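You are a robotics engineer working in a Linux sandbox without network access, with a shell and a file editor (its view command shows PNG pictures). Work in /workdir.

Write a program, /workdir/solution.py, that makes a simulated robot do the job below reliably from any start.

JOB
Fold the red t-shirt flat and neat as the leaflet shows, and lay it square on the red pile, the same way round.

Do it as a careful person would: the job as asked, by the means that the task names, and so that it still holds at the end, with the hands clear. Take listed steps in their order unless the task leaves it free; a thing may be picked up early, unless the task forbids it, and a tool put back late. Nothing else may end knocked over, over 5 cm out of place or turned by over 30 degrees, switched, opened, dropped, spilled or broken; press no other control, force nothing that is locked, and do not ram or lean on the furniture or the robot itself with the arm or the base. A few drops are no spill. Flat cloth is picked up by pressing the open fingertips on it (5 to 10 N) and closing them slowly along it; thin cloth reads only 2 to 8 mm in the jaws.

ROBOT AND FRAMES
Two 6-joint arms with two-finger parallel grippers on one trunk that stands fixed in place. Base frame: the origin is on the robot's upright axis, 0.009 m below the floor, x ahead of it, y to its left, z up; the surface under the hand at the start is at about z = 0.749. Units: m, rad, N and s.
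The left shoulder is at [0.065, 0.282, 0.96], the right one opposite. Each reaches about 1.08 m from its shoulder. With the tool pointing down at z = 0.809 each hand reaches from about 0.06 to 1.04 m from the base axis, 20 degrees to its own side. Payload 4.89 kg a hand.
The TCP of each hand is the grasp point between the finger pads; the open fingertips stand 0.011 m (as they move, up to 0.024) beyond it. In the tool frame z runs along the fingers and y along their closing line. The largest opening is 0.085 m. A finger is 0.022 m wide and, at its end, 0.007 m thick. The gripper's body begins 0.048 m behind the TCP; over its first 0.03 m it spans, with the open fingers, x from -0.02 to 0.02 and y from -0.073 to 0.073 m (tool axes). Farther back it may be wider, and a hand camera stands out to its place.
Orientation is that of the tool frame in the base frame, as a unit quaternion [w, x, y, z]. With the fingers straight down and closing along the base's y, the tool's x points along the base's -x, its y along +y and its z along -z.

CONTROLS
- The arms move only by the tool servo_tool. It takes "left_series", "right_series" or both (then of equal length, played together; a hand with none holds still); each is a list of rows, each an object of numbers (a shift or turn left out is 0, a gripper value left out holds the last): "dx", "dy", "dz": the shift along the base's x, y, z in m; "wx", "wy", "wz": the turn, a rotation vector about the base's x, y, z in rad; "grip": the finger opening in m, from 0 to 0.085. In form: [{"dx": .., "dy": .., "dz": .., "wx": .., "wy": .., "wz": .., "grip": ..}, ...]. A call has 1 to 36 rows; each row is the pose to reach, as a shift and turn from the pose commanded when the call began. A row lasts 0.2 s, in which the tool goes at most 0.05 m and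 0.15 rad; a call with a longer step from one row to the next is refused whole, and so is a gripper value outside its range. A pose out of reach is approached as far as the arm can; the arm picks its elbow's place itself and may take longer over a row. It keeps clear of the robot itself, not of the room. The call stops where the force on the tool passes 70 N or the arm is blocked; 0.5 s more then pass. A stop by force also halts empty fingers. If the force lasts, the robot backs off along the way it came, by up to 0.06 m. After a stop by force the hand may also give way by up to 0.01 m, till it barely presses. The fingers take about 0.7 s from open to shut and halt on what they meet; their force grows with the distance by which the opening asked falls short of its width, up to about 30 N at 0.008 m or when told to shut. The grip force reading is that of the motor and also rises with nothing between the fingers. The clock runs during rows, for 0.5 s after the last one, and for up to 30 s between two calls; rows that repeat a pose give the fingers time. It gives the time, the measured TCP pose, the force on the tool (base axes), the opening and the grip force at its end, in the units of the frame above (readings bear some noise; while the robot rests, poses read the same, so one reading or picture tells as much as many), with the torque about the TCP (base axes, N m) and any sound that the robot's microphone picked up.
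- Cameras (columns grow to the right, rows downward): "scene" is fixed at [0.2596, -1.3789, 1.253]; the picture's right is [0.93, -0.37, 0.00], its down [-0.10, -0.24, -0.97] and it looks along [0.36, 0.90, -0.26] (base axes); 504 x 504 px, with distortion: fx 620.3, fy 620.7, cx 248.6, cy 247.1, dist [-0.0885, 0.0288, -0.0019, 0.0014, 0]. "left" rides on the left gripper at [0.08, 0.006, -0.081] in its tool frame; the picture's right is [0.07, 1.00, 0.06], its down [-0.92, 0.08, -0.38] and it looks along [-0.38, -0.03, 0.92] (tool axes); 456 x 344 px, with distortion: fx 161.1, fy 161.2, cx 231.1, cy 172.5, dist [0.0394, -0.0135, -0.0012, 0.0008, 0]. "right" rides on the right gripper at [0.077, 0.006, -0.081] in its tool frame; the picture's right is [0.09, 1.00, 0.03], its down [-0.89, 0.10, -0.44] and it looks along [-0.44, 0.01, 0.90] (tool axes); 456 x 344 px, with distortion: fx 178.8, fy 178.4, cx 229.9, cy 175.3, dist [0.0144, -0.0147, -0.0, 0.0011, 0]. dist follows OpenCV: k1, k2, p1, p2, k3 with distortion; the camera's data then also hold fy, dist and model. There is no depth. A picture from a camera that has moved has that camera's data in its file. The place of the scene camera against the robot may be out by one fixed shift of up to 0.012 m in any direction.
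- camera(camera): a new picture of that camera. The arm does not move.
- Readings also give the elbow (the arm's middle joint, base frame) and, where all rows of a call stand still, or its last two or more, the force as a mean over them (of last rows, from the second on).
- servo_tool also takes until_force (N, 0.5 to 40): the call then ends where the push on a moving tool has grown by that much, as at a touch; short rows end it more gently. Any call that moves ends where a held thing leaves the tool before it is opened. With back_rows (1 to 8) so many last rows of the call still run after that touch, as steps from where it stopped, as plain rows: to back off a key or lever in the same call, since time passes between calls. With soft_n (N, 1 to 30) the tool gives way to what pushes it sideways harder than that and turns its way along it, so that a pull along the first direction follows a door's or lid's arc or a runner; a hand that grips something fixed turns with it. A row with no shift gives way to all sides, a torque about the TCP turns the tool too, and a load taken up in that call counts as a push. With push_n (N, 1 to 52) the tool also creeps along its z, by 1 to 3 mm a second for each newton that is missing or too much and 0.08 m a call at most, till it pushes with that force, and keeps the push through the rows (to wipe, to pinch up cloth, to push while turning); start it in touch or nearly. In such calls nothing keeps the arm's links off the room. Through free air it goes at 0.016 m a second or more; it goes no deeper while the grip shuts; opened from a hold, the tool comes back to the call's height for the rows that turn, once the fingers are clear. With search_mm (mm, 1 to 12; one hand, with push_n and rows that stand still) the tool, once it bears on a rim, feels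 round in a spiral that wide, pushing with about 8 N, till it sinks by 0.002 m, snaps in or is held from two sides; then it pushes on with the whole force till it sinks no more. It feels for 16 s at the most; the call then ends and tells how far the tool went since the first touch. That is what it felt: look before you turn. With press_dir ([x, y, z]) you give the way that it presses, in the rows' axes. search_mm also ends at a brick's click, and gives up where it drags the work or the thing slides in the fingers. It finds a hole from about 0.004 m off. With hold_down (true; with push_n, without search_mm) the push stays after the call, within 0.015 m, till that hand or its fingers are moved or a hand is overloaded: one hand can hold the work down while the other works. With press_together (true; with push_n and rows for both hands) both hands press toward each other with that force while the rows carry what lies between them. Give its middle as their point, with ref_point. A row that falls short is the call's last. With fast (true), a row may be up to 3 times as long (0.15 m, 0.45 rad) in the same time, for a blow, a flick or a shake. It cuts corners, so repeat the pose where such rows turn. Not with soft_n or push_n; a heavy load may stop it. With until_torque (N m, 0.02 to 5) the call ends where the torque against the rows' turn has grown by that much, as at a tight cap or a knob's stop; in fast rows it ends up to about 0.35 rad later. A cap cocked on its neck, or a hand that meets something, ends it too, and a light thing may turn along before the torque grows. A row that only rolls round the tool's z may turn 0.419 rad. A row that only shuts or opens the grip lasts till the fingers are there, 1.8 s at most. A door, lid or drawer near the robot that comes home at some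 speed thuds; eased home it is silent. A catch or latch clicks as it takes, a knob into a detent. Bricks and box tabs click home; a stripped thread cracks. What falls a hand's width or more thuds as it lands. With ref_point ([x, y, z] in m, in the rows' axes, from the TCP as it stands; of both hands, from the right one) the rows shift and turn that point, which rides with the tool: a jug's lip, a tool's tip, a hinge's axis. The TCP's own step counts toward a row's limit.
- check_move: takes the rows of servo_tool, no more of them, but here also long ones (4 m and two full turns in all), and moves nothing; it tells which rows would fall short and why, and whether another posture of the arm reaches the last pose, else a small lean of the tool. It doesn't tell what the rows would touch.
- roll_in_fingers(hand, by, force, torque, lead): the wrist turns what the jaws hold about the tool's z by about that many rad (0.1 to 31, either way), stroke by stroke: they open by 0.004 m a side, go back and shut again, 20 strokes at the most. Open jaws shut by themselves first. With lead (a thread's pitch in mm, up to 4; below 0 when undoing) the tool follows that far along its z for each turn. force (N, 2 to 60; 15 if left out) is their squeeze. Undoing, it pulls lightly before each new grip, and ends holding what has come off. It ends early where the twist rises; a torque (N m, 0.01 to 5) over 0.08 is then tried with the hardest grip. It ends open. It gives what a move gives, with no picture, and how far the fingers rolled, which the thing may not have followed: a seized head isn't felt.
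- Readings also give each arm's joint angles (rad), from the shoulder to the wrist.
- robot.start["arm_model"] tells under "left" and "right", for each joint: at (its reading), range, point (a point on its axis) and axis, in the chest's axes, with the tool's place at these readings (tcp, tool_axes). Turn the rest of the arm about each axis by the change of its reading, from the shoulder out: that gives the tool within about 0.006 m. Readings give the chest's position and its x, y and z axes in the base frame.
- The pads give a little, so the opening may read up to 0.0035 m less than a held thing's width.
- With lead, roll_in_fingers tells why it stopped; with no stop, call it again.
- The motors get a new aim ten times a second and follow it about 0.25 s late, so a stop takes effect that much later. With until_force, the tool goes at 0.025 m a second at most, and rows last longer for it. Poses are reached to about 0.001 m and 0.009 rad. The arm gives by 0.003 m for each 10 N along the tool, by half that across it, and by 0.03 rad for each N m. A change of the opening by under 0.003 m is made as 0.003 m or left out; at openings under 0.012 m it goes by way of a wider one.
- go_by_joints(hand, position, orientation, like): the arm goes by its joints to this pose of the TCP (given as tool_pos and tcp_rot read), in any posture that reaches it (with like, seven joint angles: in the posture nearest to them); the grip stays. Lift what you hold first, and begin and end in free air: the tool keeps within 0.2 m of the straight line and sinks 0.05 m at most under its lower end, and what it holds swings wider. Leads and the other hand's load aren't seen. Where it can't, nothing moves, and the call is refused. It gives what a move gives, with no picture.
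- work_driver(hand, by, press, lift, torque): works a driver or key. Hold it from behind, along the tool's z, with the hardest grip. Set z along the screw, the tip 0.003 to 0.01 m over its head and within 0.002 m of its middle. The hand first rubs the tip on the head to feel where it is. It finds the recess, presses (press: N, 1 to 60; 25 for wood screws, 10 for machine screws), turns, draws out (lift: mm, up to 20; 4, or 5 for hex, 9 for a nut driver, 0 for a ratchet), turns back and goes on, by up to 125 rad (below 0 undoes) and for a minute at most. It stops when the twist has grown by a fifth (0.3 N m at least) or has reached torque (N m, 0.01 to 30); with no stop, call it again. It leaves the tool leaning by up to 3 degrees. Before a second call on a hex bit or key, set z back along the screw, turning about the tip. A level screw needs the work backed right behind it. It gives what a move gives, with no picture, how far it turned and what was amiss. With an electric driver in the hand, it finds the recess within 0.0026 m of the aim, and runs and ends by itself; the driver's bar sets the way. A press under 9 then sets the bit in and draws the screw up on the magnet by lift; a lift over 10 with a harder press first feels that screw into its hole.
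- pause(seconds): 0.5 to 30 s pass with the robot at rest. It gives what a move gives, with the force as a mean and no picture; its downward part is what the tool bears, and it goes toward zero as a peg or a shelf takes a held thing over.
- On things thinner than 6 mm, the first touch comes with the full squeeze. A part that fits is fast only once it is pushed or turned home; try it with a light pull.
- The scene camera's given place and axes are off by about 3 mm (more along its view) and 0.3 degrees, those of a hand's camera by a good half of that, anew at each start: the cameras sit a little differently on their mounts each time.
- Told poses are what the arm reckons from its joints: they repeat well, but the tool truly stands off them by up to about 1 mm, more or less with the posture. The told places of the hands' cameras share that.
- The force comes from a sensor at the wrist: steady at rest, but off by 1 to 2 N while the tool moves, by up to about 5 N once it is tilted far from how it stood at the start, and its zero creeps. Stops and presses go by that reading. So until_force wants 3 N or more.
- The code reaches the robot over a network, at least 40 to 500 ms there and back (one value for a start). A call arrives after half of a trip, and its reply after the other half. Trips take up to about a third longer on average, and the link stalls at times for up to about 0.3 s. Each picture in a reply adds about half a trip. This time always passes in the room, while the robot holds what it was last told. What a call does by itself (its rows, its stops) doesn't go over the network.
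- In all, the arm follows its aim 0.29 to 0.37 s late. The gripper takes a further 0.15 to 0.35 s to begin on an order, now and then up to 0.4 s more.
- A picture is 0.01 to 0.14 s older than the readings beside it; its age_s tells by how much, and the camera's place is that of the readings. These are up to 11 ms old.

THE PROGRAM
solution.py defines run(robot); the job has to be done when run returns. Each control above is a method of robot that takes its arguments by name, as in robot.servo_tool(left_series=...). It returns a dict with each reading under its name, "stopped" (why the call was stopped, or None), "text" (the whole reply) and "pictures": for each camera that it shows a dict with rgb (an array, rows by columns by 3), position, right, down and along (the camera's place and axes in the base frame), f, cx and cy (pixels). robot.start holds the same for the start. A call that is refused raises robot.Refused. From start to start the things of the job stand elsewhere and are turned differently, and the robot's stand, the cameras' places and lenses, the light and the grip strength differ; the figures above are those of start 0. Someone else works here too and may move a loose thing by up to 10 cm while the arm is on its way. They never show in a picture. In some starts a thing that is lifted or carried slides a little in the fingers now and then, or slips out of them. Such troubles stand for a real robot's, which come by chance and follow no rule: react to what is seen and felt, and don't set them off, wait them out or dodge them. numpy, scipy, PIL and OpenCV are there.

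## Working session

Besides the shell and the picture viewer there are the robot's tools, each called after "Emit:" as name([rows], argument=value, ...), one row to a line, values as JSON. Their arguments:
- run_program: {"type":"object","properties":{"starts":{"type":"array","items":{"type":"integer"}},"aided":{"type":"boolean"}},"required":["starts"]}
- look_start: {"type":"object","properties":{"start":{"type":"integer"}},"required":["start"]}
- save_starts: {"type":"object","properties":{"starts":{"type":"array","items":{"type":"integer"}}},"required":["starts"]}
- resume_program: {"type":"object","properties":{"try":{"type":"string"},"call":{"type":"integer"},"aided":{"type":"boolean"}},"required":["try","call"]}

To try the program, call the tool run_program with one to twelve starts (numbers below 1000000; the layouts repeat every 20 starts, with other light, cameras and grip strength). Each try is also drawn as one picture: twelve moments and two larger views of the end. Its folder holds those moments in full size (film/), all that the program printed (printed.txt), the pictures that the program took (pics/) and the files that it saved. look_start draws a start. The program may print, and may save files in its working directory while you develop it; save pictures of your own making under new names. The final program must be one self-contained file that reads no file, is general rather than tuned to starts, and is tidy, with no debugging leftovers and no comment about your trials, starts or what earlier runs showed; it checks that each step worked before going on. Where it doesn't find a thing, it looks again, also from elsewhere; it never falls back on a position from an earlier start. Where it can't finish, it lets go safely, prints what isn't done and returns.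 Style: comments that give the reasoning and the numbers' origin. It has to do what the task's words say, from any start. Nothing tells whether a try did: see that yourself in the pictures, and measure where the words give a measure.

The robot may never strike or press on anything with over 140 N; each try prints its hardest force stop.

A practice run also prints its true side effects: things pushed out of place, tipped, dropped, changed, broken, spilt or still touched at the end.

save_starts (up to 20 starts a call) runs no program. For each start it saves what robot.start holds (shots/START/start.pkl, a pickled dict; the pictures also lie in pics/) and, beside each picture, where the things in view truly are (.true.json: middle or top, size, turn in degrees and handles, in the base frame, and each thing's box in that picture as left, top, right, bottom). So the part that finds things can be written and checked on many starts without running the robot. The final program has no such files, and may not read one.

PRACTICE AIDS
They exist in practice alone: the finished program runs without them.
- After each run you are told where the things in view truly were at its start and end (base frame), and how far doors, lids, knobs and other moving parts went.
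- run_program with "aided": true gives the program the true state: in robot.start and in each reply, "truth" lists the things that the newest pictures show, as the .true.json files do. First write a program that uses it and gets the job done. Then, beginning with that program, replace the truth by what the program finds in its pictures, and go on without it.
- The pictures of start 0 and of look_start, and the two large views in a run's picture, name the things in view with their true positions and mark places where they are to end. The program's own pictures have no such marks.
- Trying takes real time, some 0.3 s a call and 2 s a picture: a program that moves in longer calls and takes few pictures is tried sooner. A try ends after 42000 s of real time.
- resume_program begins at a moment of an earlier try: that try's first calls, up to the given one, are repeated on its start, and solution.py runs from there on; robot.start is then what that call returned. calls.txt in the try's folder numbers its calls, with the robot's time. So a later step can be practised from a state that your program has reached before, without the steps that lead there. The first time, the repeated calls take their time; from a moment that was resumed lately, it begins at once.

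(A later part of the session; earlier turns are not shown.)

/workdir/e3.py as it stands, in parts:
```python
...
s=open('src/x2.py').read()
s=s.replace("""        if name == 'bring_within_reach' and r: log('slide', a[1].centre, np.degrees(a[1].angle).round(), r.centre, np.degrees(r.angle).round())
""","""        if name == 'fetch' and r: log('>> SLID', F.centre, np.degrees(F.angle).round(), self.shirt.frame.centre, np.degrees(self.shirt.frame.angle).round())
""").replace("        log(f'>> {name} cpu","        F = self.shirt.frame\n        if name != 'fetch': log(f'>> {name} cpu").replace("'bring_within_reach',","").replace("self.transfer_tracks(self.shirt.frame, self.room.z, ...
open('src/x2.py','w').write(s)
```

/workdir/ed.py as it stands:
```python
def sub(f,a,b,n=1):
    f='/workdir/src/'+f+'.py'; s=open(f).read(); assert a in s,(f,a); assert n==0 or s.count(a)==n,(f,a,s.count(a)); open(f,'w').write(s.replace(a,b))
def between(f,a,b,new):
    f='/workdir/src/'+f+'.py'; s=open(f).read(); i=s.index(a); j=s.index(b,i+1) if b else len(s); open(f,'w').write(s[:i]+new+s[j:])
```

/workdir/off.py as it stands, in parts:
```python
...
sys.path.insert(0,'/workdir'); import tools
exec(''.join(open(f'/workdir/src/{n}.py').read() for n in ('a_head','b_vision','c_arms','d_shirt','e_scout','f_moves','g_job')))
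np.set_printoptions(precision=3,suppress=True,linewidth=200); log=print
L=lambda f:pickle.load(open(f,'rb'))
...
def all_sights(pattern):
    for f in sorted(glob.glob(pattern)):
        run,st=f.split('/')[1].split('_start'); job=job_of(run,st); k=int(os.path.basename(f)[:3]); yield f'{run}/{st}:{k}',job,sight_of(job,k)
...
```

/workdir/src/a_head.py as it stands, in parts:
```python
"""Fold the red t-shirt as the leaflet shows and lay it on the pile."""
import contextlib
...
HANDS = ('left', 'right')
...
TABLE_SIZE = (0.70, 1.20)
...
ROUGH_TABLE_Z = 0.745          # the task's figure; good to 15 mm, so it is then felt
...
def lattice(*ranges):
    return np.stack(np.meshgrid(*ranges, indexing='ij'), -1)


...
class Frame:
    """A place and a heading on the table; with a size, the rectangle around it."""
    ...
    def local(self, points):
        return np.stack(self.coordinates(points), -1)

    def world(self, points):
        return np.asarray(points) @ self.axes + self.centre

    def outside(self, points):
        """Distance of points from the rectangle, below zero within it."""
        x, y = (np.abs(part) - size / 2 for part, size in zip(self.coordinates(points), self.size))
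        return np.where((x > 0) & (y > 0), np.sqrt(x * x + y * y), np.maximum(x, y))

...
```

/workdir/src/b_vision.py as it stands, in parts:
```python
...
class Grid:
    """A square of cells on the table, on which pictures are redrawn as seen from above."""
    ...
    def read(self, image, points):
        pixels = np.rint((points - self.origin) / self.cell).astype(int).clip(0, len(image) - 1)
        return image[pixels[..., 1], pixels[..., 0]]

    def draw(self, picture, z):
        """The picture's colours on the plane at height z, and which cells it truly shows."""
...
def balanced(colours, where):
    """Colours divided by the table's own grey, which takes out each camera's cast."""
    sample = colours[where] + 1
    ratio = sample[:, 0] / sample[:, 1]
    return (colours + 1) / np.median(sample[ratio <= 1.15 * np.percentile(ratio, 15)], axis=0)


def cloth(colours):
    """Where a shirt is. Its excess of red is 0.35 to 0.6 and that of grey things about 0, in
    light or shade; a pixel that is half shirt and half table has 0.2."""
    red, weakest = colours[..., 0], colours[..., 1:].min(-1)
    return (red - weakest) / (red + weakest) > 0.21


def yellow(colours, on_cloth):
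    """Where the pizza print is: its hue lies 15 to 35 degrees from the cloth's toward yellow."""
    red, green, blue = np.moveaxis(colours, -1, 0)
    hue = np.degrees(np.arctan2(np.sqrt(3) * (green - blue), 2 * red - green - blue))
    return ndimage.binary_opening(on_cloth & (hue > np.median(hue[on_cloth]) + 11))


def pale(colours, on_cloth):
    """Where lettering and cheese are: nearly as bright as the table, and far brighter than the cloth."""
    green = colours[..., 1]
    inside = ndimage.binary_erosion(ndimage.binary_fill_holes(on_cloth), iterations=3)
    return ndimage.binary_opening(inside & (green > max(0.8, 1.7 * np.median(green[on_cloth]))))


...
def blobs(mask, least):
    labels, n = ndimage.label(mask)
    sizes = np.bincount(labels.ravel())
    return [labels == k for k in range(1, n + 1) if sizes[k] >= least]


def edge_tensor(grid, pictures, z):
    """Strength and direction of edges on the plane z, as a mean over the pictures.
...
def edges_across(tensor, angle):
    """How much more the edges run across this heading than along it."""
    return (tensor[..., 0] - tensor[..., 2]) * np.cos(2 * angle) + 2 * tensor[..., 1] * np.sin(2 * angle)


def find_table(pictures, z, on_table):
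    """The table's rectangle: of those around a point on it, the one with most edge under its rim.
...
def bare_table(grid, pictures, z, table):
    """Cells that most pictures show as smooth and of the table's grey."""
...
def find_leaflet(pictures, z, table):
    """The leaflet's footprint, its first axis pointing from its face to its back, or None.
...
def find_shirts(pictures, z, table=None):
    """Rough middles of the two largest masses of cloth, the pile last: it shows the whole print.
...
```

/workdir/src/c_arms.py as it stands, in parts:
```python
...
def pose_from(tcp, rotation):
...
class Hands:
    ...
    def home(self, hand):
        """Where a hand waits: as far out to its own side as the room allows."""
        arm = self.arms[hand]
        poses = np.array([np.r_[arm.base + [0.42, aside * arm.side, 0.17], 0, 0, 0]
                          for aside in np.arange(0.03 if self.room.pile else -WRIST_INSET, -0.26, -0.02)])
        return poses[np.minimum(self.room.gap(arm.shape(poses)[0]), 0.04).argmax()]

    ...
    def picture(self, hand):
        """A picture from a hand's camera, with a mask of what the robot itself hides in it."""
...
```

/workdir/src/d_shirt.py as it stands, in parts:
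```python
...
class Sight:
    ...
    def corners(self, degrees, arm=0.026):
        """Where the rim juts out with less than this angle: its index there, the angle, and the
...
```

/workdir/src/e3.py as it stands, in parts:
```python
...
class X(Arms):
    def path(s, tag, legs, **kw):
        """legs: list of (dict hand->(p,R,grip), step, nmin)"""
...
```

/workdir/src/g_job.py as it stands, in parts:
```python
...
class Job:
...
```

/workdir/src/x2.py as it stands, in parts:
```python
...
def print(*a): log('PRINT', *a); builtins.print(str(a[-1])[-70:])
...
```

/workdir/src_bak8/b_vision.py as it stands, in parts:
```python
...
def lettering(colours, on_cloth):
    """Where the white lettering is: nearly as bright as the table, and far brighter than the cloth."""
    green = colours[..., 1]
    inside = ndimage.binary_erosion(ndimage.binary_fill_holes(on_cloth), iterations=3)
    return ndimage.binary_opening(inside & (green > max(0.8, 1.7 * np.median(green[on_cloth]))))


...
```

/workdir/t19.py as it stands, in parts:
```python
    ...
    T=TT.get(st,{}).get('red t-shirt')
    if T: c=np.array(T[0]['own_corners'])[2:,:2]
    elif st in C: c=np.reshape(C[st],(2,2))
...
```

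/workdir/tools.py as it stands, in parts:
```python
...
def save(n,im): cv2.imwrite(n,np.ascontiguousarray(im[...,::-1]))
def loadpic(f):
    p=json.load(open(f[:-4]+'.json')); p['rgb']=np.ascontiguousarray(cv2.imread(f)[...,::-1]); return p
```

```bash
cd /workdir && cat >> off.py <<'E'
def rebuilt(run,st):
    """pictures of a run without pk/, with their hidden masks; writes pk/ files"""
    import json
    d=f'/workdir/runs/{run}_start{st}'; S=L(f'/workdir/shots/{st}/start.pkl'); os.makedirs(d+'/pk',exist_ok=True)
    class Rb:
        start=S; Refused=KeyError
        def camera(camera): return {'pictures':{camera:Rb.p}}
    job=Job(Rb); H=job.hands; ax=lambda p:np.array([p['right'],p['down'],p['along']]).T; items={}
    for f in sorted(glob.glob(d+'/pics/*t.png')):
        n=int(os.path.basename(f)[:3]); h='left' if 'left' in f else 'right'
        if not n: continue
        p=tools.loadpic(f); Rt=Rotation.from_quat(np.roll(S[h+'_tcp_rot'],-1)).as_matrix(); D=ax(p)@ax(S['pictures'][h]).T
        items[n]=(h,p,pose_from(np.array(p['position'])-D@(np.array(S['pictures'][h]['position'])-S[h+'_tool_pos']),Rotation.from_matrix(D@Rt).as_matrix()))
    for n,(h,p,pose) in items.items():
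        H.pose={k:H.home(k) for k in HANDS}
        if n<=20:
            for m in (n-1,n+1):
                if m in items: H.pose[items[m][0]]=items[m][2]
        H.pose[h]=pose; Rb.p=p; pickle.dump(H.picture(h),open(d+f'/pk/{n:03d}_{h}.pkl','wb'))
def survey_pics(d):
    sc=[f for f in sorted(glob.glob(d+'/pics/*_scene.png')) if '/000_' not in f]
    if not sc: return None
    n=int(os.path.basename(sc[0])[:3]); fs=sorted(glob.glob(d+'/pk/*.pkl'))
    return [L(f) for f in fs if int(os.path.basename(f)[:3])<n],tools.loadpic(sc[0]),[f for f in fs if int(os.path.basename(f)[:3])>n]
E
cat > t32.py <<'E'
exec(open('/workdir/off.py').read())
for st in range(646,658): rebuilt('051',st)
P,ov,rest=survey_pics('runs/051_start657'); z=ROUGH_TABLE_Z
print(len(P),find_shirts(P,z))
grid=Grid((0.75,0),0.9,0.004); within=(grid.xy[...,0]>0.2)&(np.linalg.norm(grid.xy,axis=-1)<1.35); ims=[]
for p in P:
    c,sh=grid.draw(p,z+.02); b=balanced(c,sh&within); ims+=[np.clip(b*120*sh[...,None],0,255).astype('u1')]; ims[-1][cloth(b)&sh&within]=(0,0,255)
sh=find_shirts(P,z)
if len(sh)>1:
    tb=find_table([*P,ov],z,sh[0]); lf=find_leaflet([*P,ov],z,tb); print(tb.centre,tb.angle,lf,find_shirts(P,z,tb))
    for im in ims: cv2.polylines(im,[np.int32((tb.corners()-grid.origin)/grid.cell)],True,(0,255,255))
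    g=Grid(tb.centre,.75,.005); ims.append(np.dstack([bare_table(g,[*P,ov],z,tb)*255]*3).astype('u1'))
tools.save('v/a.png',tools.grid(ims,3))
E
python3 t32.py
```

```text
6 [array([ 0.531, -0.039]), array([ 0.538, -0.503])]
[ 0.512 -0.109] 0.013089969389957472 None [array([ 0.532, -0.039]), array([ 0.538, -0.503])]
```

View /workdir/v/a.png

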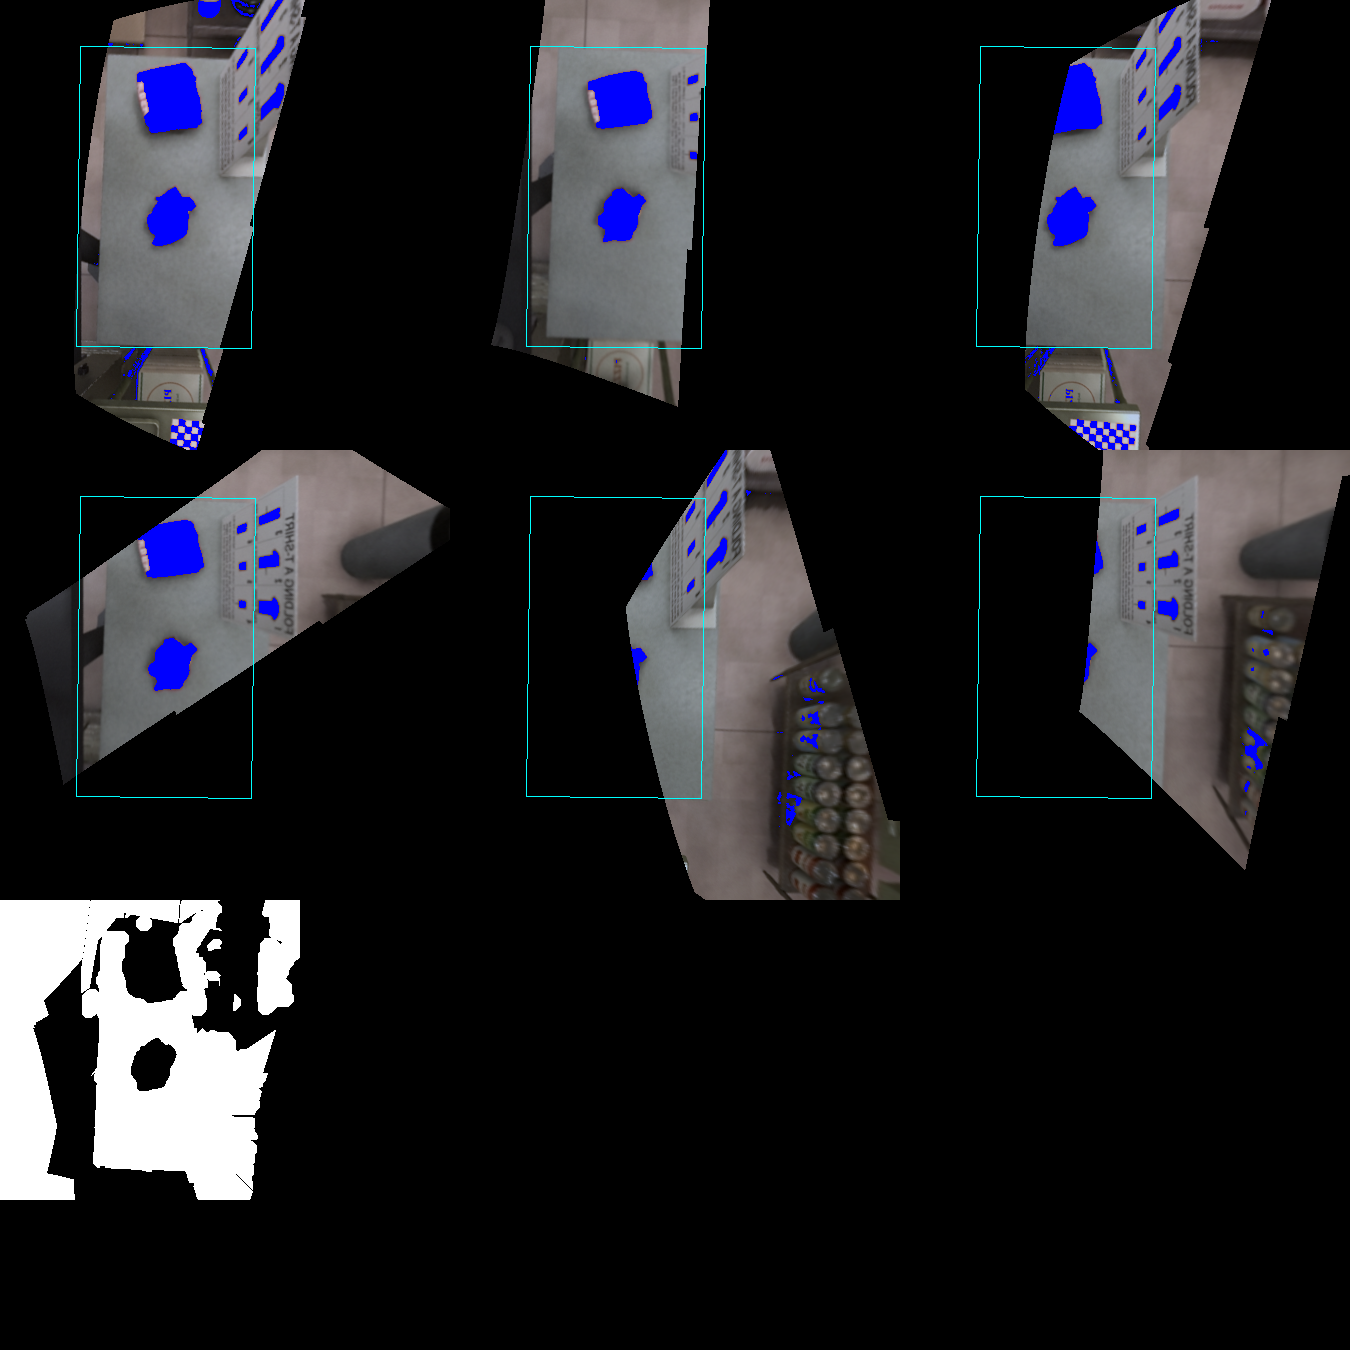

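```bash
cd /workdir && cat > t33.py <<'E'
exec(open('/workdir/off.py').read())
import json
out=[]
def add(name,p,F,z):
    g=Grid(F.centre,.34,.002); c,sh=g.draw(p,z); l=F.local(g.xy)
    top=F.outside(g.xy)<0
    if not sh[top].all() or sh.mean()<.2: return
    b=balanced(c,sh); pts=F.world(lattice(np.arange(.15,-.15,-.002),np.arange(.13,-.13,-.002)))
    out.append((name,g.read(c,pts),g.read(b,pts)))
for d in glob.glob('shots/*'):
    S=L(d+'/start.pkl'); T=sum([json.load(open(f))['things'] for f in glob.glob(d+'/pics/*.true.json')],[]); T=[t for t in T if t['name'].startswith('folded')]
    if not T: continue
    t=max(T,key=lambda t:t['centre'][2]); F=Frame(t['centre'][:2],np.radians(t['yaw']+90),(.23,.21))
    class Rb:
        start=S; Refused=KeyError
        def camera(camera): return S
    H=Job(Rb).hands
    for h in HANDS: add(d[6:]+h[0],H.picture(h),F,t['centre'][2]+.005)
n=len(out); seen=set()
for d in sorted(glob.glob('runs/*'),reverse=True):
    st=d.split('start')[-1]; s=survey_pics(d)
    if not s or len(s[0])<6 or not s[2] or st in seen: continue
    if os.path.exists(d+'/room.pkl'): R=L(d+'/room.pkl'); F=Frame(*R['pile'],(.23,.21)); z=R['z']+.055
    elif d.startswith('runs/051'):
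        T=[t for f in glob.glob(f'shots/{st}/pics/*.true.json') for t in json.load(open(f))['things'] if t['name'].startswith('folded')]
        if not T: continue
        t=max(T,key=lambda t:t['centre'][2]); F=Frame(t['centre'][:2],np.radians(t['yaw']+90),(.23,.21)); z=t['centre'][2]+.005
    else: continue
    seen.add(st); add('R'+st,L(s[2][0]),F,z)
print(n,len(out)); pickle.dump(out,open('piles.pkl','wb'))
rows=[]
for name,c,b in out:
    G=c[...,1]; reg=np.zeros(G.shape,bool); reg[50:105,45:85]=1; pz=reg&(G>np.percentile(G[reg],75)); reg=np.zeros(G.shape,bool); reg[112:128,35:95]=1; lt=reg&(G>np.percentile(G[reg],75))
    f=lambda v:np.array([(v[0]-min(v[1:]))/(v[0]+min(v[1:])),(v[1]-v[2])/(v[1]+v[2])])
    rows.append((f(np.median(b[pz],0))[0],name,np.median(c[pz],0).round(),f(np.median(b[pz],0)),np.median(c[lt],0).round(),f(np.median(b[lt],0)),((c+1)/b)[0,0].round()))
for r in sorted(rows,key=lambda r:r[0])[:14]: print(*r[1:])
print()
for r in sorted(rows,key=lambda r:-r[5][1])[:8]: print(*r[1:])
E
python3 t33.py
```

```text
30 115
R653 [227. 215. 147.] [0.121 0.106] [229. 223. 206.] [ 0.003 -0.046] [178. 174. 147.]
R401 [255. 252. 168.] [0.124 0.145] [255. 255. 251.] [-0.026 -0.05 ] [201. 191. 170.]
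313r [255. 230. 139.] [0.135 0.164] [255. 251. 221.] [-0.073 -0.02 ] [197. 167. 141.]
R227 [255. 244. 159.] [0.144 0.17 ] [255. 254. 241.] [-0.046 -0.016] [182. 165. 152.]
R632 [245. 234. 155.] [0.147 0.156] [246. 241. 225.] [-0.022 -0.014] [166. 155. 141.]
649r [255. 226. 142.] [0.184 0.155] [255. 241. 219.] [-0.002 -0.026] [176. 166. 143.]
R617 [252. 231. 141.] [0.194 0.181] [252. 239. 213.] [-0.004 -0.005] [186. 175. 155.]
R610 [255. 246. 163.] [0.202 0.187] [255. 254. 251.] [ 0.001 -0.009] [211. 210. 204.]
R650 [255. 250. 157.] [0.207 0.179] [255. 254. 247.] [ 0.02  -0.037] [182. 189. 170.]
R628 [255. 220. 142.] [0.213 0.192] [255. 235. 219.] [0.001 0.01 ] [187. 169. 161.]
R649 [247. 206. 130.] [0.222 0.158] [244. 218. 196.] [ 0.032 -0.015] [167. 159. 139.]
R416 [219. 202. 110.] [0.224 0.21 ] [220. 211. 181.] [-0.004 -0.011] [182. 173. 145.]
R203 [255. 233. 140.] [0.229 0.182] [255. 248. 233.] [ 0.017 -0.036] [169. 170. 148.]
R640 [251. 214. 129.] [0.233 0.193] [247. 224. 207.] [ 0.008 -0.016] [175. 162. 145.]

R201 [208. 157.  68.] [0.453 0.373] [197. 142. 110.] [0.219 0.104] [154. 141. 135.]
R654 [250. 207.  56.] [0.594 0.535] [240. 214. 165.] [0.126 0.076] [168. 166. 149.]
R621 [194. 168.  73.] [0.388 0.316] [185. 151. 109.] [0.187 0.074] [150. 154. 130.]
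654r [240. 201.  54.] [0.589 0.536] [236. 214. 167.] [0.111 0.074] [158. 154. 140.]
R207 [210. 180.  76.] [0.485 0.42 ] [207. 193. 174.] [0.11 0.07] [149. 150. 155.]
R605 [239. 182.  67.] [0.495 0.43 ] [234. 187. 152.] [0.124 0.067] [162. 145. 135.]
R400 [255. 198.  88.] [0.423 0.375] [255. 211. 181.] [0.091 0.067] [163. 142. 139.]
550r [215. 185.  58.] [0.531 0.48 ] [219. 200. 160.] [0.1  0.06] [179. 177. 160.]
```

```bash
cd /workdir && cat > t34.py <<'E'
exec(open('/workdir/off.py').read())
out=L('piles.pkl'); rows=[]
for name,c,b in out:
    G=c[...,1]; reg=np.zeros(G.shape,bool); reg[50:105,45:85]=1; pz=reg&(G>np.percentile(G[reg],75)); reg=np.zeros(G.shape,bool); reg[112:128,35:95]=1; lt=reg&(G>np.percentile(G[reg],50))
    cl=np.zeros(G.shape,bool); cl[50:105,25:38]=1; cl[50:105,92:105]=1
    y=(b[...,1]-b[...,2])/(b[...,1]+b[...,2])
    rows.append((name,np.median(y[cl]),np.percentile(y[lt],90),np.median(y[pz]),np.median(b[pz][:,1])))
A=np.array([r[1:] for r in rows]); 
for k in np.argsort(A[:,2]-A[:,0])[:8]: print(rows[k][0],A[k],A[k,1:3]-A[k,0])
print()
for k in np.argsort(A[:,0]-A[:,1])[:10]: print(rows[k][0],A[k],A[k,1:3]-A[k,0])
print()
for k in np.argsort(-A[:,1])[:10]: print(rows[k][0],A[k],A[k,1:3]-A[k,0])
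im=np.full((600,900,3),255,'u1')
for a in A:
    for v,col in ((a[1],(0,0,255)),(a[2],(220,140,0))): cv2.circle(im,(int(450+a[0]*2500),int(500-v*800)),3,col,-1)
cv2.line(im,(450,0),(450,600),0); cv2.line(im,(0,500),(900,500),0); cv2.line(im,(0,420),(900,420),(200,200,200))
sel=list(np.argsort(A[:,2])[:7])+list(np.argsort(-A[:,1])[:7])
tools.save('v/a.png',tools.grid([im,tools.grid([out[k][1].astype('u1') for k in sel],7)],1)[:920])
E
python3 t34.py
```

```text
R38 [0.309 0.12  0.265 1.47 ] [-0.189 -0.044]
R208 [0.291 0.125 0.272 1.543] [-0.167 -0.02 ]
R419 [0.452 0.121 0.446 1.277] [-0.331 -0.005]
R223 [0.351 0.168 0.346 1.5  ] [-0.182 -0.005]
R605 [0.424 0.2   0.428 1.26 ] [-0.224  0.004]
R406 [0.209 0.071 0.216 1.317] [-0.138  0.007]
R632 [0.145 0.05  0.156 1.513] [-0.095  0.011]
R416 [0.196 0.056 0.209 1.174] [-0.14   0.013]

62r [-0.176 -0.005  0.28   1.176] [0.171 0.456]
R622 [-0.153 -0.005  0.311  1.197] [0.148 0.464]
657r [-0.075  0.068  0.207  1.194] [0.143 0.282]
R638 [-0.193 -0.051  0.191  1.104] [0.142 0.384]
R615 [-0.136 -0.005  0.206  1.273] [0.132 0.342]
217r [-0.101  0.016  0.279  1.362] [0.117 0.38 ]
554r [-0.109 -0.004  0.198  1.104] [0.106 0.307]
R652 [0.087 0.191 0.239 1.212] [0.104 0.152]
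R612 [-0.089  0.015  0.318  1.308] [0.104 0.407]
R401 [-0.12  -0.021  0.138  1.327] [0.099 0.258]

550r [0.427 0.433 0.476 1.051] [0.007 0.049]
R201 [0.233 0.331 0.379 1.119] [0.097 0.146]
R621 [0.189 0.288 0.313 1.103] [0.098 0.123]
230r [0.177 0.254 0.343 1.255] [0.077 0.166]
533r [0.207 0.237 0.291 1.205] [0.031 0.085]
R654 [0.432 0.234 0.529 1.256] [-0.198  0.097]
654r [0.422 0.221 0.534 1.306] [-0.201  0.112]
R605 [0.424 0.2   0.428 1.26 ] [-0.224  0.004]
R652 [0.087 0.191 0.239 1.212] [0.104 0.152]
R223 [0.351 0.168 0.346 1.5  ] [-0.182 -0.005]
```

View /workdir/v/a.png

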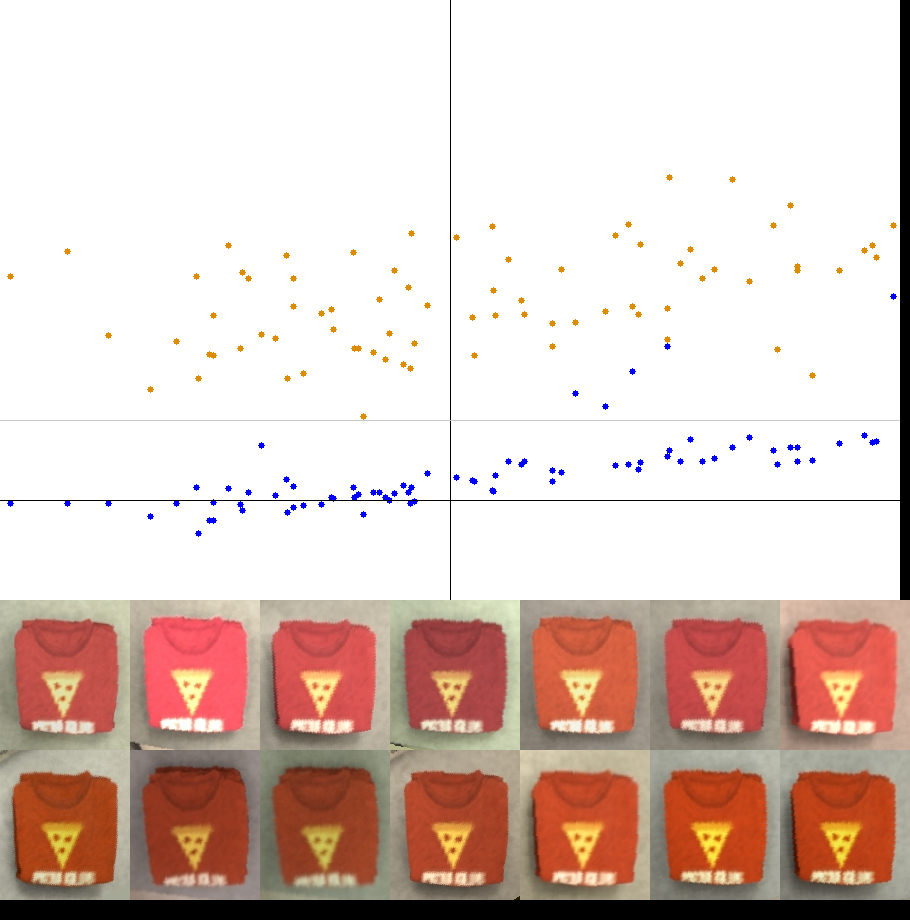

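```bash
cd /workdir && python3 - <<'E'
from ed import *
sub('b_vision','''    """Where the pizza print is: its hue lies 15 to 35 degrees from the cloth's toward yellow."""
''','''    """Where the pizza print is: its hue lies 15 degrees or more from the cloth's toward yellow. Strong
    light makes it too pale to count as cloth, but it keeps a fifth more green than blue, unlike the lettering."""
''')
sub('b_vision','''    return ndimage.binary_opening(on_cloth & (hue > np.median(hue[on_cloth]) + 11))
''','''    coloured = on_cloth | ndimage.binary_fill_holes(on_cloth) & (green > 1.13 * blue)
    return ndimage.binary_opening(coloured & (hue > np.median(hue[on_cloth]) + 11))
''')
E
cat > t35.py <<'E'
exec(open('/workdir/off.py').read())
ns={}; exec(open('src_bak12/a_head.py').read()+open('src_bak12/b_vision.py').read(),ns); old=ns['yellow']
out=L('piles.pkl'); rows=[]; ims=[]
for name,c,b in out:
    red=ndimage.binary_opening(cloth(b),iterations=2); r=[]; col=[c.astype('u1')]
    for f in (old,yellow):
        y=f(b,red); bl=blobs(ndimage.binary_fill_holes(y),1); m=max(bl,key=np.sum) if bl else y; x=np.argwhere(m)[:,0]*1.
        pl=pale(b,red)&~ndimage.binary_dilation(y,iterations=5)
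        r+=[m.sum(),y[:110].sum(),y[112:].sum(),pl[:105].sum(),pl[108:].sum()]; im=np.zeros(c.shape,'u1'); im[red]=(120,0,0); im[y]=(255,255,0); im[pl]=255; col.append(im)
    rows.append(r); ims.append(np.vstack(col))
A=np.array(rows); print(np.percentile(A,[0,2,5,50,95,98,100],axis=0).astype(int))
sel=list(np.argsort(A[:,0])[:5])+list(np.argsort(-A[:,7])[:5])+list(np.argsort(A[:,5])[:5])+list(np.argsort(A[:,2]-A[:,7])[:5])
for k in sel: print(out[k][0],A[k])
tools.save('v/a.png',tools.grid([ims[k] for k in sel],10))
E
python3 t35.py
```

```text
[[ 233  376   16    0    0 1062  998   19    0    0]
 [ 310  509   19    0    0 1066 1019   21    0    0]
 [ 581  682   21    0    0 1079 1034   22    0    0]
 [1123 1061   30    0    0 1127 1077   31    0    0]
 [1162 1108   45    0    0 1167 1112   45    0    0]
 [1168 1112   51    5    0 1173 1122   51    0    0]
 [1176 1125   82   55    0 1176 1139   82    0    0]]
R401 [ 233  376   16   55    0 1176 1139   21    0    0]
R653 [ 243  405   18   18    0 1122 1053   31    0    0]
313r [ 308  497   22    7    0 1174 1119   34    0    0]
R227 [ 318  541   20    3    0 1167 1112   34    0    0]
R632 [ 319  552   20    3    0 1145 1102   25    0    0]
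R621 [1161 1051   82    0    0 1161 1051   82    0    0]
R201 [1098 1006   67    0    0 1098 1006   67    0    0]
657r [1155 1080   53    0    0 1155 1080   53    0    0]
R652 [1148  965   48    0    0 1148 1076   48    0    0]
652r [1146 1036   47    0    0 1146 1077   47    0    0]
R619 [1062 1020   26    0    0 1062 1020   26    0    0]
550r [1063  998   42    0    0 1063  998   42    0    0]
215r [1066 1028   19    0    0 1066 1028   19    0    0]
R605 [1067 1019   27    0    0 1067 1019   27    0    0]
306r [1075 1040   21    0    0 1075 1040   21    0    0]
R227 [ 318  541   20    3    0 1167 1112   34    0    0]
R653 [ 243  405   18   18    0 1122 1053   31    0    0]
313r [ 308  497   22    7    0 1174 1119   34    0    0]
R632 [ 319  552   20    3    0 1145 1102   25    0    0]
R401 [ 233  376   16   55    0 1176 1139   21    0    0]
```

View /workdir/v/a.png

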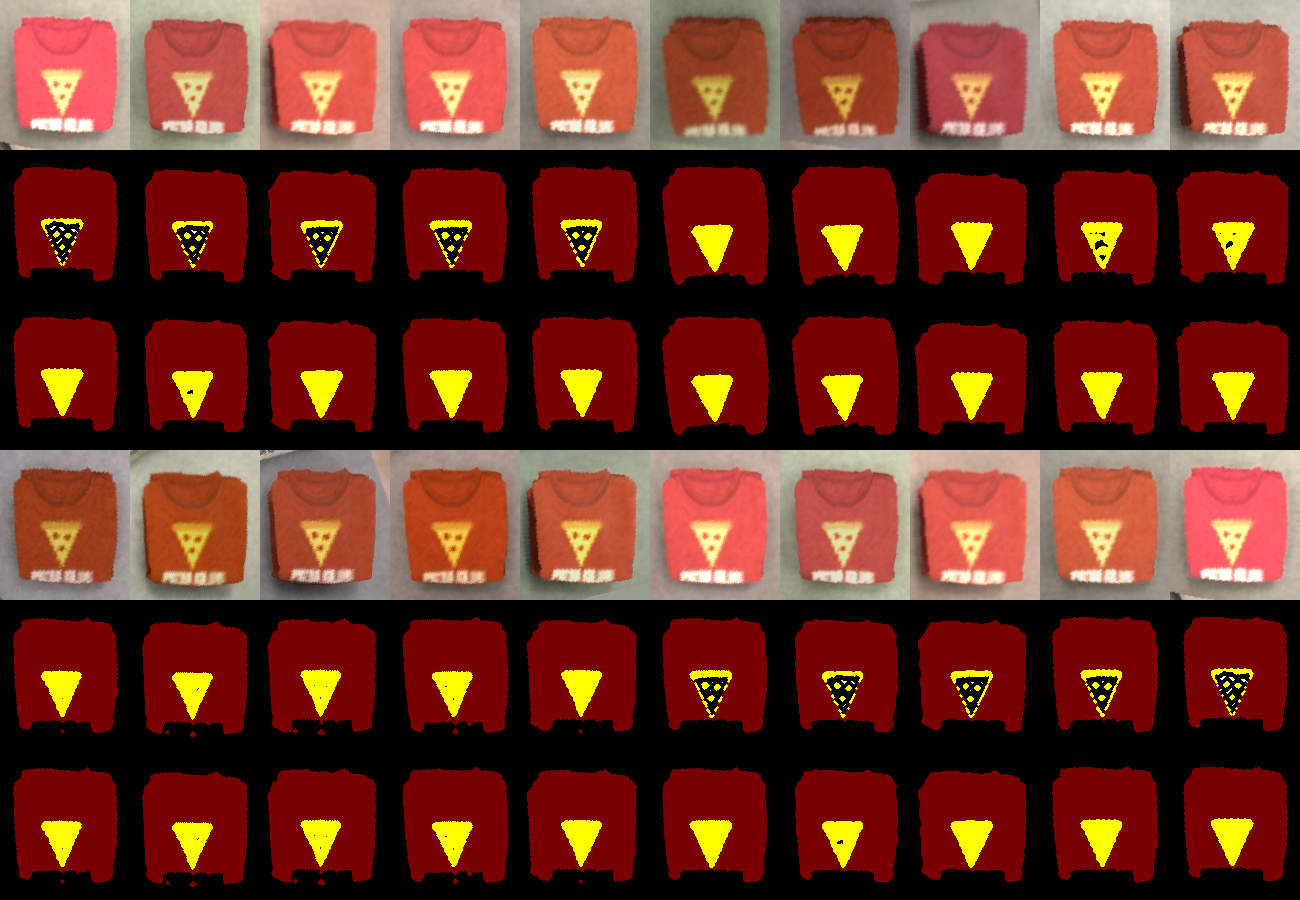

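```bash
cd /workdir; grep -n -A8 '^def yellow' src/b_vision.py; cat > t36.py <<'E'
exec(open('/workdir/off.py').read())
# lettering enclosed in cloth: would the new rule take it for pizza?
out=L('piles.pkl'); rows=[]
for name,c,b in out:
    on=cloth(b); lt=np.zeros(on.shape,bool); lt[119:128,38:92]=1; lt[:,60:72]=0
    r,g,bl=np.moveaxis(b,-1,0); hue=np.degrees(np.arctan2(np.sqrt(3)*(g-bl),2*r-g-bl))
    y=ndimage.binary_opening((g>1.13*bl)&(hue>np.median(hue[on])+11)&~on); rows.append(((y&lt).sum(),name))
print(sorted(rows)[-10:])
new=yellow; ns={}; exec(open('src_bak12/a_head.py').read()+open('src_bak12/b_vision.py').read(),ns); n=0
for d in sorted(glob.glob('runs/04[128]_*')+glob.glob('runs/050_*')):
  for f in sorted(glob.glob(d+'/pk/*.sight'))[1:2]:
    res=[]
    for yellow in (ns['yellow'],new):
        (name,job,s),=all_sights(f); res+=[len(s.pizza),len(s.letters)]
    n+=1
    if abs(res[0]-res[2])>25 or abs(res[1]-res[3])>25: print(name,res,flush=True)
print(n)
E
cat > t37.py <<'E'
exec(open('/workdir/off.py').read())
import json,time
def scores(pictures,z,on_table):
    grid = Grid(on_table, 1.1, 0.005); tensor = edge_tensor(grid, pictures, z); steps = np.arange(-220, 221) * grid.cell
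    deep, wide = np.rint(np.array(TABLE_SIZE) / 2 / grid.cell).astype(int); cells = lattice(steps, steps)
    around_point = (np.abs(cells) < np.array(TABLE_SIZE) / 2 - 0.05).all(-1)
    def at(angle):
        frame = Frame(on_table, angle); across = edges_across(grid.read(tensor, frame.world(cells)), angle)
        long_rim = ndimage.uniform_filter1d(across, 2 * wide, axis=1) * wide; short_rim = -ndimage.uniform_filter1d(across, 2 * deep, axis=0) * deep
        return (np.roll(long_rim, deep, 0) + np.roll(long_rim, -deep, 0) + np.roll(short_rim, wide, 1) + np.roll(short_rim, -wide, 1)) * around_point, frame.world(cells)
    return at
seen=set(); D={}
for d in sorted(glob.glob('runs/*'),reverse=True):
    st=d.split('start')[-1]; s=survey_pics(d)
    if not s or len(s[0])!=6 or st in seen: continue
    if os.path.exists(d+'/room.pkl'): R=L(d+'/room.pkl'); z=R['z']; tb=Frame(*R['table'],TABLE_SIZE); heap=R['heap'][0]
    elif d.startswith('runs/051'):
        t=[t for f in glob.glob(f'shots/{st}/pics/*.true.json') for t in json.load(open(f))['things'] if t['name']=='red t-shirt'][0]; z=t['own_corners'][2][2]-.001; heap=np.array(t['centre'][:2]); tb=find_table([*s[0],s[1]],z,heap)
    else: continue
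    seen.add(st); D[d]=(z,tb.centre,tb.angle,heap); r=[]
    for zz in (z,ROUGH_TABLE_Z):
        sc,xy=scores([*s[0],s[1]],zz,heap)(tb.angle); near=np.linalg.norm(xy-tb.centre,axis=-1)<.035; r+=[sc[near].max(),sc[~near].max()]
    print(st,round(z,3),np.round(r).astype(int),round(r[1]/r[0],2),round(r[3]/r[2],2),flush=True)
pickle.dump(D,open('surveys.pkl','wb'))
E
export OMP_NUM_THREADS=1 OPENBLAS_NUM_THREADS=1; (timeout 550 python3 t36.py > o36.txt 2>&1 &  timeout 550 python3 t37.py > o37.txt 2>&1; wait); cut -c1-250 o36.txt; wc -l o37.txt; awk '{print $NF, $0}' o37.txt | sort -rn | head -12 | cut -d' ' -f2-; echo; awk '{print $(NF-1), $0}' o37.txt | sort -rn | head -6 | cut -d' ' -f2-; cut -d' ' -f2 o37.txt | sort | sed -n '1p;$p'
```

```text
89:def yellow(colours, on_cloth):
90-    """Where the pizza print is: its hue lies 15 degrees or more from the cloth's toward yellow. Strong
91-    light makes it too pale to count as cloth, but it keeps a fifth more green than blue, unlike the lettering."""
92-    red, green, blue = np.moveaxis(colours, -1, 0)
93-    hue = np.degrees(np.arctan2(np.sqrt(3) * (green - blue), 2 * red - green - blue))
94-    coloured = on_cloth | ndimage.binary_fill_holes(on_cloth) & (green > 1.13 * blue)
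95-    return ndimage.binary_opening(coloured & (hue > np.median(hue[on_cloth]) + 11))
96-
97-
[(np.int64(4), 'R223'), (np.int64(5), 'R28'), (np.int64(5), 'R419'), (np.int64(36), 'R307'), (np.int64(40), '550r'), (np.int64(90), 'R605'), (np.int64(171), 'R654'), (np.int64(175), 'R400'), (np.int64(182), '654r'), (np.int64(211), 'R207')]
041/39:40 [184, 1146, 298, 500]
041/419:40 [389, 1135, 1168, 3]
041/602:40 [103, 1053, 198, 466]
041/605:40 [123, 1134, 235, 578]
042/611:40 [128, 1210, 433, 321]
042/618:40 [147, 1060, 183, 757]
048/627:40 [1305, 624, 1310, 594]
050/207:40 [194, 1066, 1000, 0]
050/307:40 [202, 1058, 981, 0]
48
88 o37.txt
628 0.737 [162 153 128 139] 0.94 1.08
614 0.732 [191 141 118 126] 0.74 1.07
618 0.74 [144 122 123 124] 0.85 1.0
619 0.734 [187 147 115 113] 0.78 0.98
413 0.741 [123 106 114 110] 0.86 0.97
655 0.737 [162 127 134 129] 0.79 0.96
603 0.741 [158 137 146 140] 0.87 0.96
7 0.736 [248 192 202 190] 0.78 0.94
227 0.743 [175 145 161 147] 0.83 0.92
657 0.733 [190 128 138 125] 0.67 0.91
647 0.75 [266 201 249 223] 0.75 0.9
38 0.741 [189 181 169 152] 0.96 0.9

38 0.741 [189 181 169 152] 0.96 0.9
628 0.737 [162 153 128 139] 0.94 1.08
632 0.73 [162 148 123  92] 0.91 0.75
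307 0.744 [185 168 187 168] 0.9 0.9
603 0.741 [158 137 146 140] 0.87 0.96
620 0.749 [159 137 179 142] 0.86 0.8
0.73
0.75
```

```bash
cd /workdir && cat > t38.py <<'E'
exec(open('/workdir/off.py').read())
out=L('piles.pkl')
for name,c,b in out:
    on=cloth(b); lt=np.zeros(on.shape,bool); lt[119:128,38:92]=1; lt[:,60:72]=0; pz=np.zeros(on.shape,bool); pz[60:108,45:85]=1
    r,g,bl=np.moveaxis(b,-1,0); hue=np.degrees(np.arctan2(np.sqrt(3)*(g-bl),2*r-g-bl)); h0=np.median(hue[on])
    for k,m in (('cheese ',pz),('letters',lt)):
        m=m&~on&(g>1.13*bl)
        if m.sum()>25: print(k,name,m.sum(),round(float(h0)),np.percentile(hue[m],[2,10,50,90,98]).round(),np.percentile(hue[m]-h0,[2,98]).round())
E
python3 t38.py | sort
```

```text
cheese  203r 174 -7 [44. 49. 55. 60. 62.] [51. 69.]
cheese  313r 559 -2 [44. 52. 73. 90. 95.] [45. 97.]
cheese  539r 29 -2 [53. 54. 56. 58. 58.] [54. 60.]
cheese  554r 33 -8 [49. 51. 56. 59. 59.] [57. 67.]
cheese  649r 391 -5 [39. 45. 55. 63. 67.] [44. 72.]
cheese  652r 41 5 [62. 63. 65. 65. 65.] [56. 60.]
cheese  R19 27 -6 [58. 59. 60. 60. 60.] [64. 66.]
cheese  R203 219 -6 [49. 52. 56. 59. 59.] [55. 65.]
cheese  R208 100 17 [70. 70. 73. 74. 75.] [53. 58.]
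cheese  R219 31 10 [58. 59. 61. 62. 63.] [48. 52.]
cheese  R227 507 -1 [50. 57. 73. 80. 82.] [51. 83.]
cheese  R300 199 8 [50. 51. 54. 58. 60.] [42. 52.]
cheese  R401 658 -9 [37. 48. 67. 73. 76.] [46. 85.]
cheese  R406 197 12 [58. 59. 63. 67. 67.] [46. 56.]
cheese  R410 36 -5 [53. 56. 58. 60. 61.] [58. 66.]
cheese  R411 91 11 [64. 65. 67. 71. 73.] [52. 61.]
cheese  R416 240 10 [57. 59. 63. 70. 74.] [47. 64.]
cheese  R601 29 -8 [39. 39. 42. 43. 44.] [47. 52.]
cheese  R610 335 -2 [51. 54. 59. 61. 61.] [53. 63.]
cheese  R611 31 12 [69. 70. 71. 73. 73.] [57. 60.]
cheese  R617 337 1 [51. 54. 61. 69. 72.] [50. 71.]
cheese  R620 98 6 [51. 53. 55. 59. 61.] [46. 55.]
cheese  R628 279 3 [54. 56. 62. 69. 73.] [51. 70.]
cheese  R632 492 10 [49. 53. 64. 75. 80.] [39. 70.]
cheese  R640 200 -2 [50. 53. 57. 62. 64.] [52. 66.]
cheese  R645 140 11 [69. 70. 72. 74. 74.] [58. 64.]
cheese  R646 171 -1 [52. 55. 59. 64. 65.] [53. 65.]
cheese  R649 222 -4 [39. 43. 47. 53. 56.] [43. 61.]
cheese  R650 320 -2 [47. 50. 53. 54. 54.] [49. 56.]
cheese  R652 100 6 [63. 63. 64. 65. 65.] [57. 59.]
cheese  R653 563 -3 [31. 36. 49. 63. 68.] [34. 71.]
cheese  R655 95 2 [60. 61. 63. 63. 64.] [58. 62.]
letters 215r 39 12 [16. 16. 17. 18. 19.] [4. 7.]
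letters 509r 59 14 [19. 20. 22. 24. 25.] [ 5. 11.]
letters 550r 112 16 [24. 25. 30. 36. 40.] [ 7. 24.]
letters 654r 193 14 [25. 27. 36. 49. 57.] [12. 43.]
letters R11 45 13 [17. 17. 19. 21. 23.] [ 4. 10.]
letters R207 226 13 [24. 26. 33. 42. 45.] [11. 32.]
letters R208 78 17 [23. 24. 28. 35. 36.] [ 6. 20.]
letters R210 49 13 [18. 19. 20. 24. 24.] [ 5. 12.]
letters R223 75 14 [21. 23. 25. 29. 32.] [ 7. 18.]
letters R28 91 13 [18. 19. 23. 29. 35.] [ 6. 23.]
letters R307 82 9 [19. 20. 25. 34. 37.] [10. 28.]
letters R39 49 10 [16. 17. 19. 22. 22.] [ 6. 12.]
letters R400 196 11 [23. 25. 36. 54. 60.] [11. 49.]
letters R402 27 15 [16. 17. 19. 21. 23.] [1. 7.]
letters R419 81 15 [22. 23. 26. 30. 34.] [ 7. 19.]
letters R605 158 16 [24. 25. 29. 35. 37.] [ 8. 22.]
letters R619 45 16 [17. 18. 20. 22. 22.] [2. 7.]
letters R624 51 15 [18. 18. 20. 22. 23.] [3. 8.]
letters R654 184 13 [25. 27. 35. 44. 50.] [11. 36.]
```

```bash
cd /workdir && python3 - <<'E'
from ed import *
between('b_vision','def yellow(','def pale(','''def yellow(colours, on_cloth):
    """Where the pizza print is: its hue lies 15 degrees or more from the cloth's toward yellow.

    Brightly lit cheese is too pale to count as cloth. It leaves holes as the lettering does, but
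    their hue lies 45 degrees from the cloth's, and the lettering's 25 at most.
    """
    red, green, blue = np.moveaxis(colours, -1, 0)
    hue = np.degrees(np.arctan2(np.sqrt(3) * (green - blue), 2 * red - green - blue))
    hue -= np.median(hue[on_cloth])
    found, cheese = on_cloth & (hue > 11), (green > 1.1 * blue) & (hue > 35)
    for hole in blobs(ndimage.binary_fill_holes(on_cloth) & ~on_cloth, 10):
        if cheese[hole].mean() > 0.6:
            found |= hole
    return ndimage.binary_opening(found)


''')
E
sed -n 86,112p src/b_vision.py; export OMP_NUM_THREADS=1 OPENBLAS_NUM_THREADS=1; sed -i "s/\[1:2\]/[1:3]/" t36.py; (timeout 550 python3 t36.py > o36.txt 2>&1 &  python3 t35.py | head -12; wait); tail -n +2 o36.txt | cut -c1-200
```

```text
    return (red - weakest) / (red + weakest) > 0.21


def yellow(colours, on_cloth):
    """Where the pizza print is: its hue lies 15 degrees or more from the cloth's toward yellow.

    Brightly lit cheese is too pale to count as cloth. It leaves holes as the lettering does, but
    their hue lies 45 degrees from the cloth's, and the lettering's 25 at most.
    """
    red, green, blue = np.moveaxis(colours, -1, 0)
    hue = np.degrees(np.arctan2(np.sqrt(3) * (green - blue), 2 * red - green - blue))
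    hue -= np.median(hue[on_cloth])
    found, cheese = on_cloth & (hue > 11), (green > 1.1 * blue) & (hue > 35)
    for hole in blobs(ndimage.binary_fill_holes(on_cloth) & ~on_cloth, 10):
        if cheese[hole].mean() > 0.6:
            found |= hole
    return ndimage.binary_opening(found)


def pale(colours, on_cloth):
    """Where lettering and cheese are: nearly as bright as the table, and far brighter than the cloth."""
    green = colours[..., 1]
    inside = ndimage.binary_erosion(ndimage.binary_fill_holes(on_cloth), iterations=3)
    return ndimage.binary_opening(inside & (green > max(0.8, 1.7 * np.median(green[on_cloth]))))


def cloth_from_above(grid, pictures, z, within):
[[ 233  376   16    0    0 1062  998   19    0    0]
 [ 310  509   19    0    0 1066 1019   21    0    0]
 [ 581  682   21    0    0 1079 1034   22    0    0]
 [1123 1061   30    0    0 1127 1076   31    0    0]
 [1162 1108   45    0    0 1167 1112   45    0    0]
 [1168 1112   51    5    0 1173 1122   51    0    0]
 [1176 1125   82   55    0 1176 1139   82    0    0]]
R401 [ 233  376   16   55    0 1176 1139   21    0    0]
R653 [ 243  405   18   18    0 1122 1072   31    0    0]
313r [ 308  497   22    7    0 1174 1119   34    0    0]
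R227 [ 318  541   20    3    0 1167 1112   34    0    0]
R632 [ 319  552   20    3    0 1145 1102   25    0    0]
95
```

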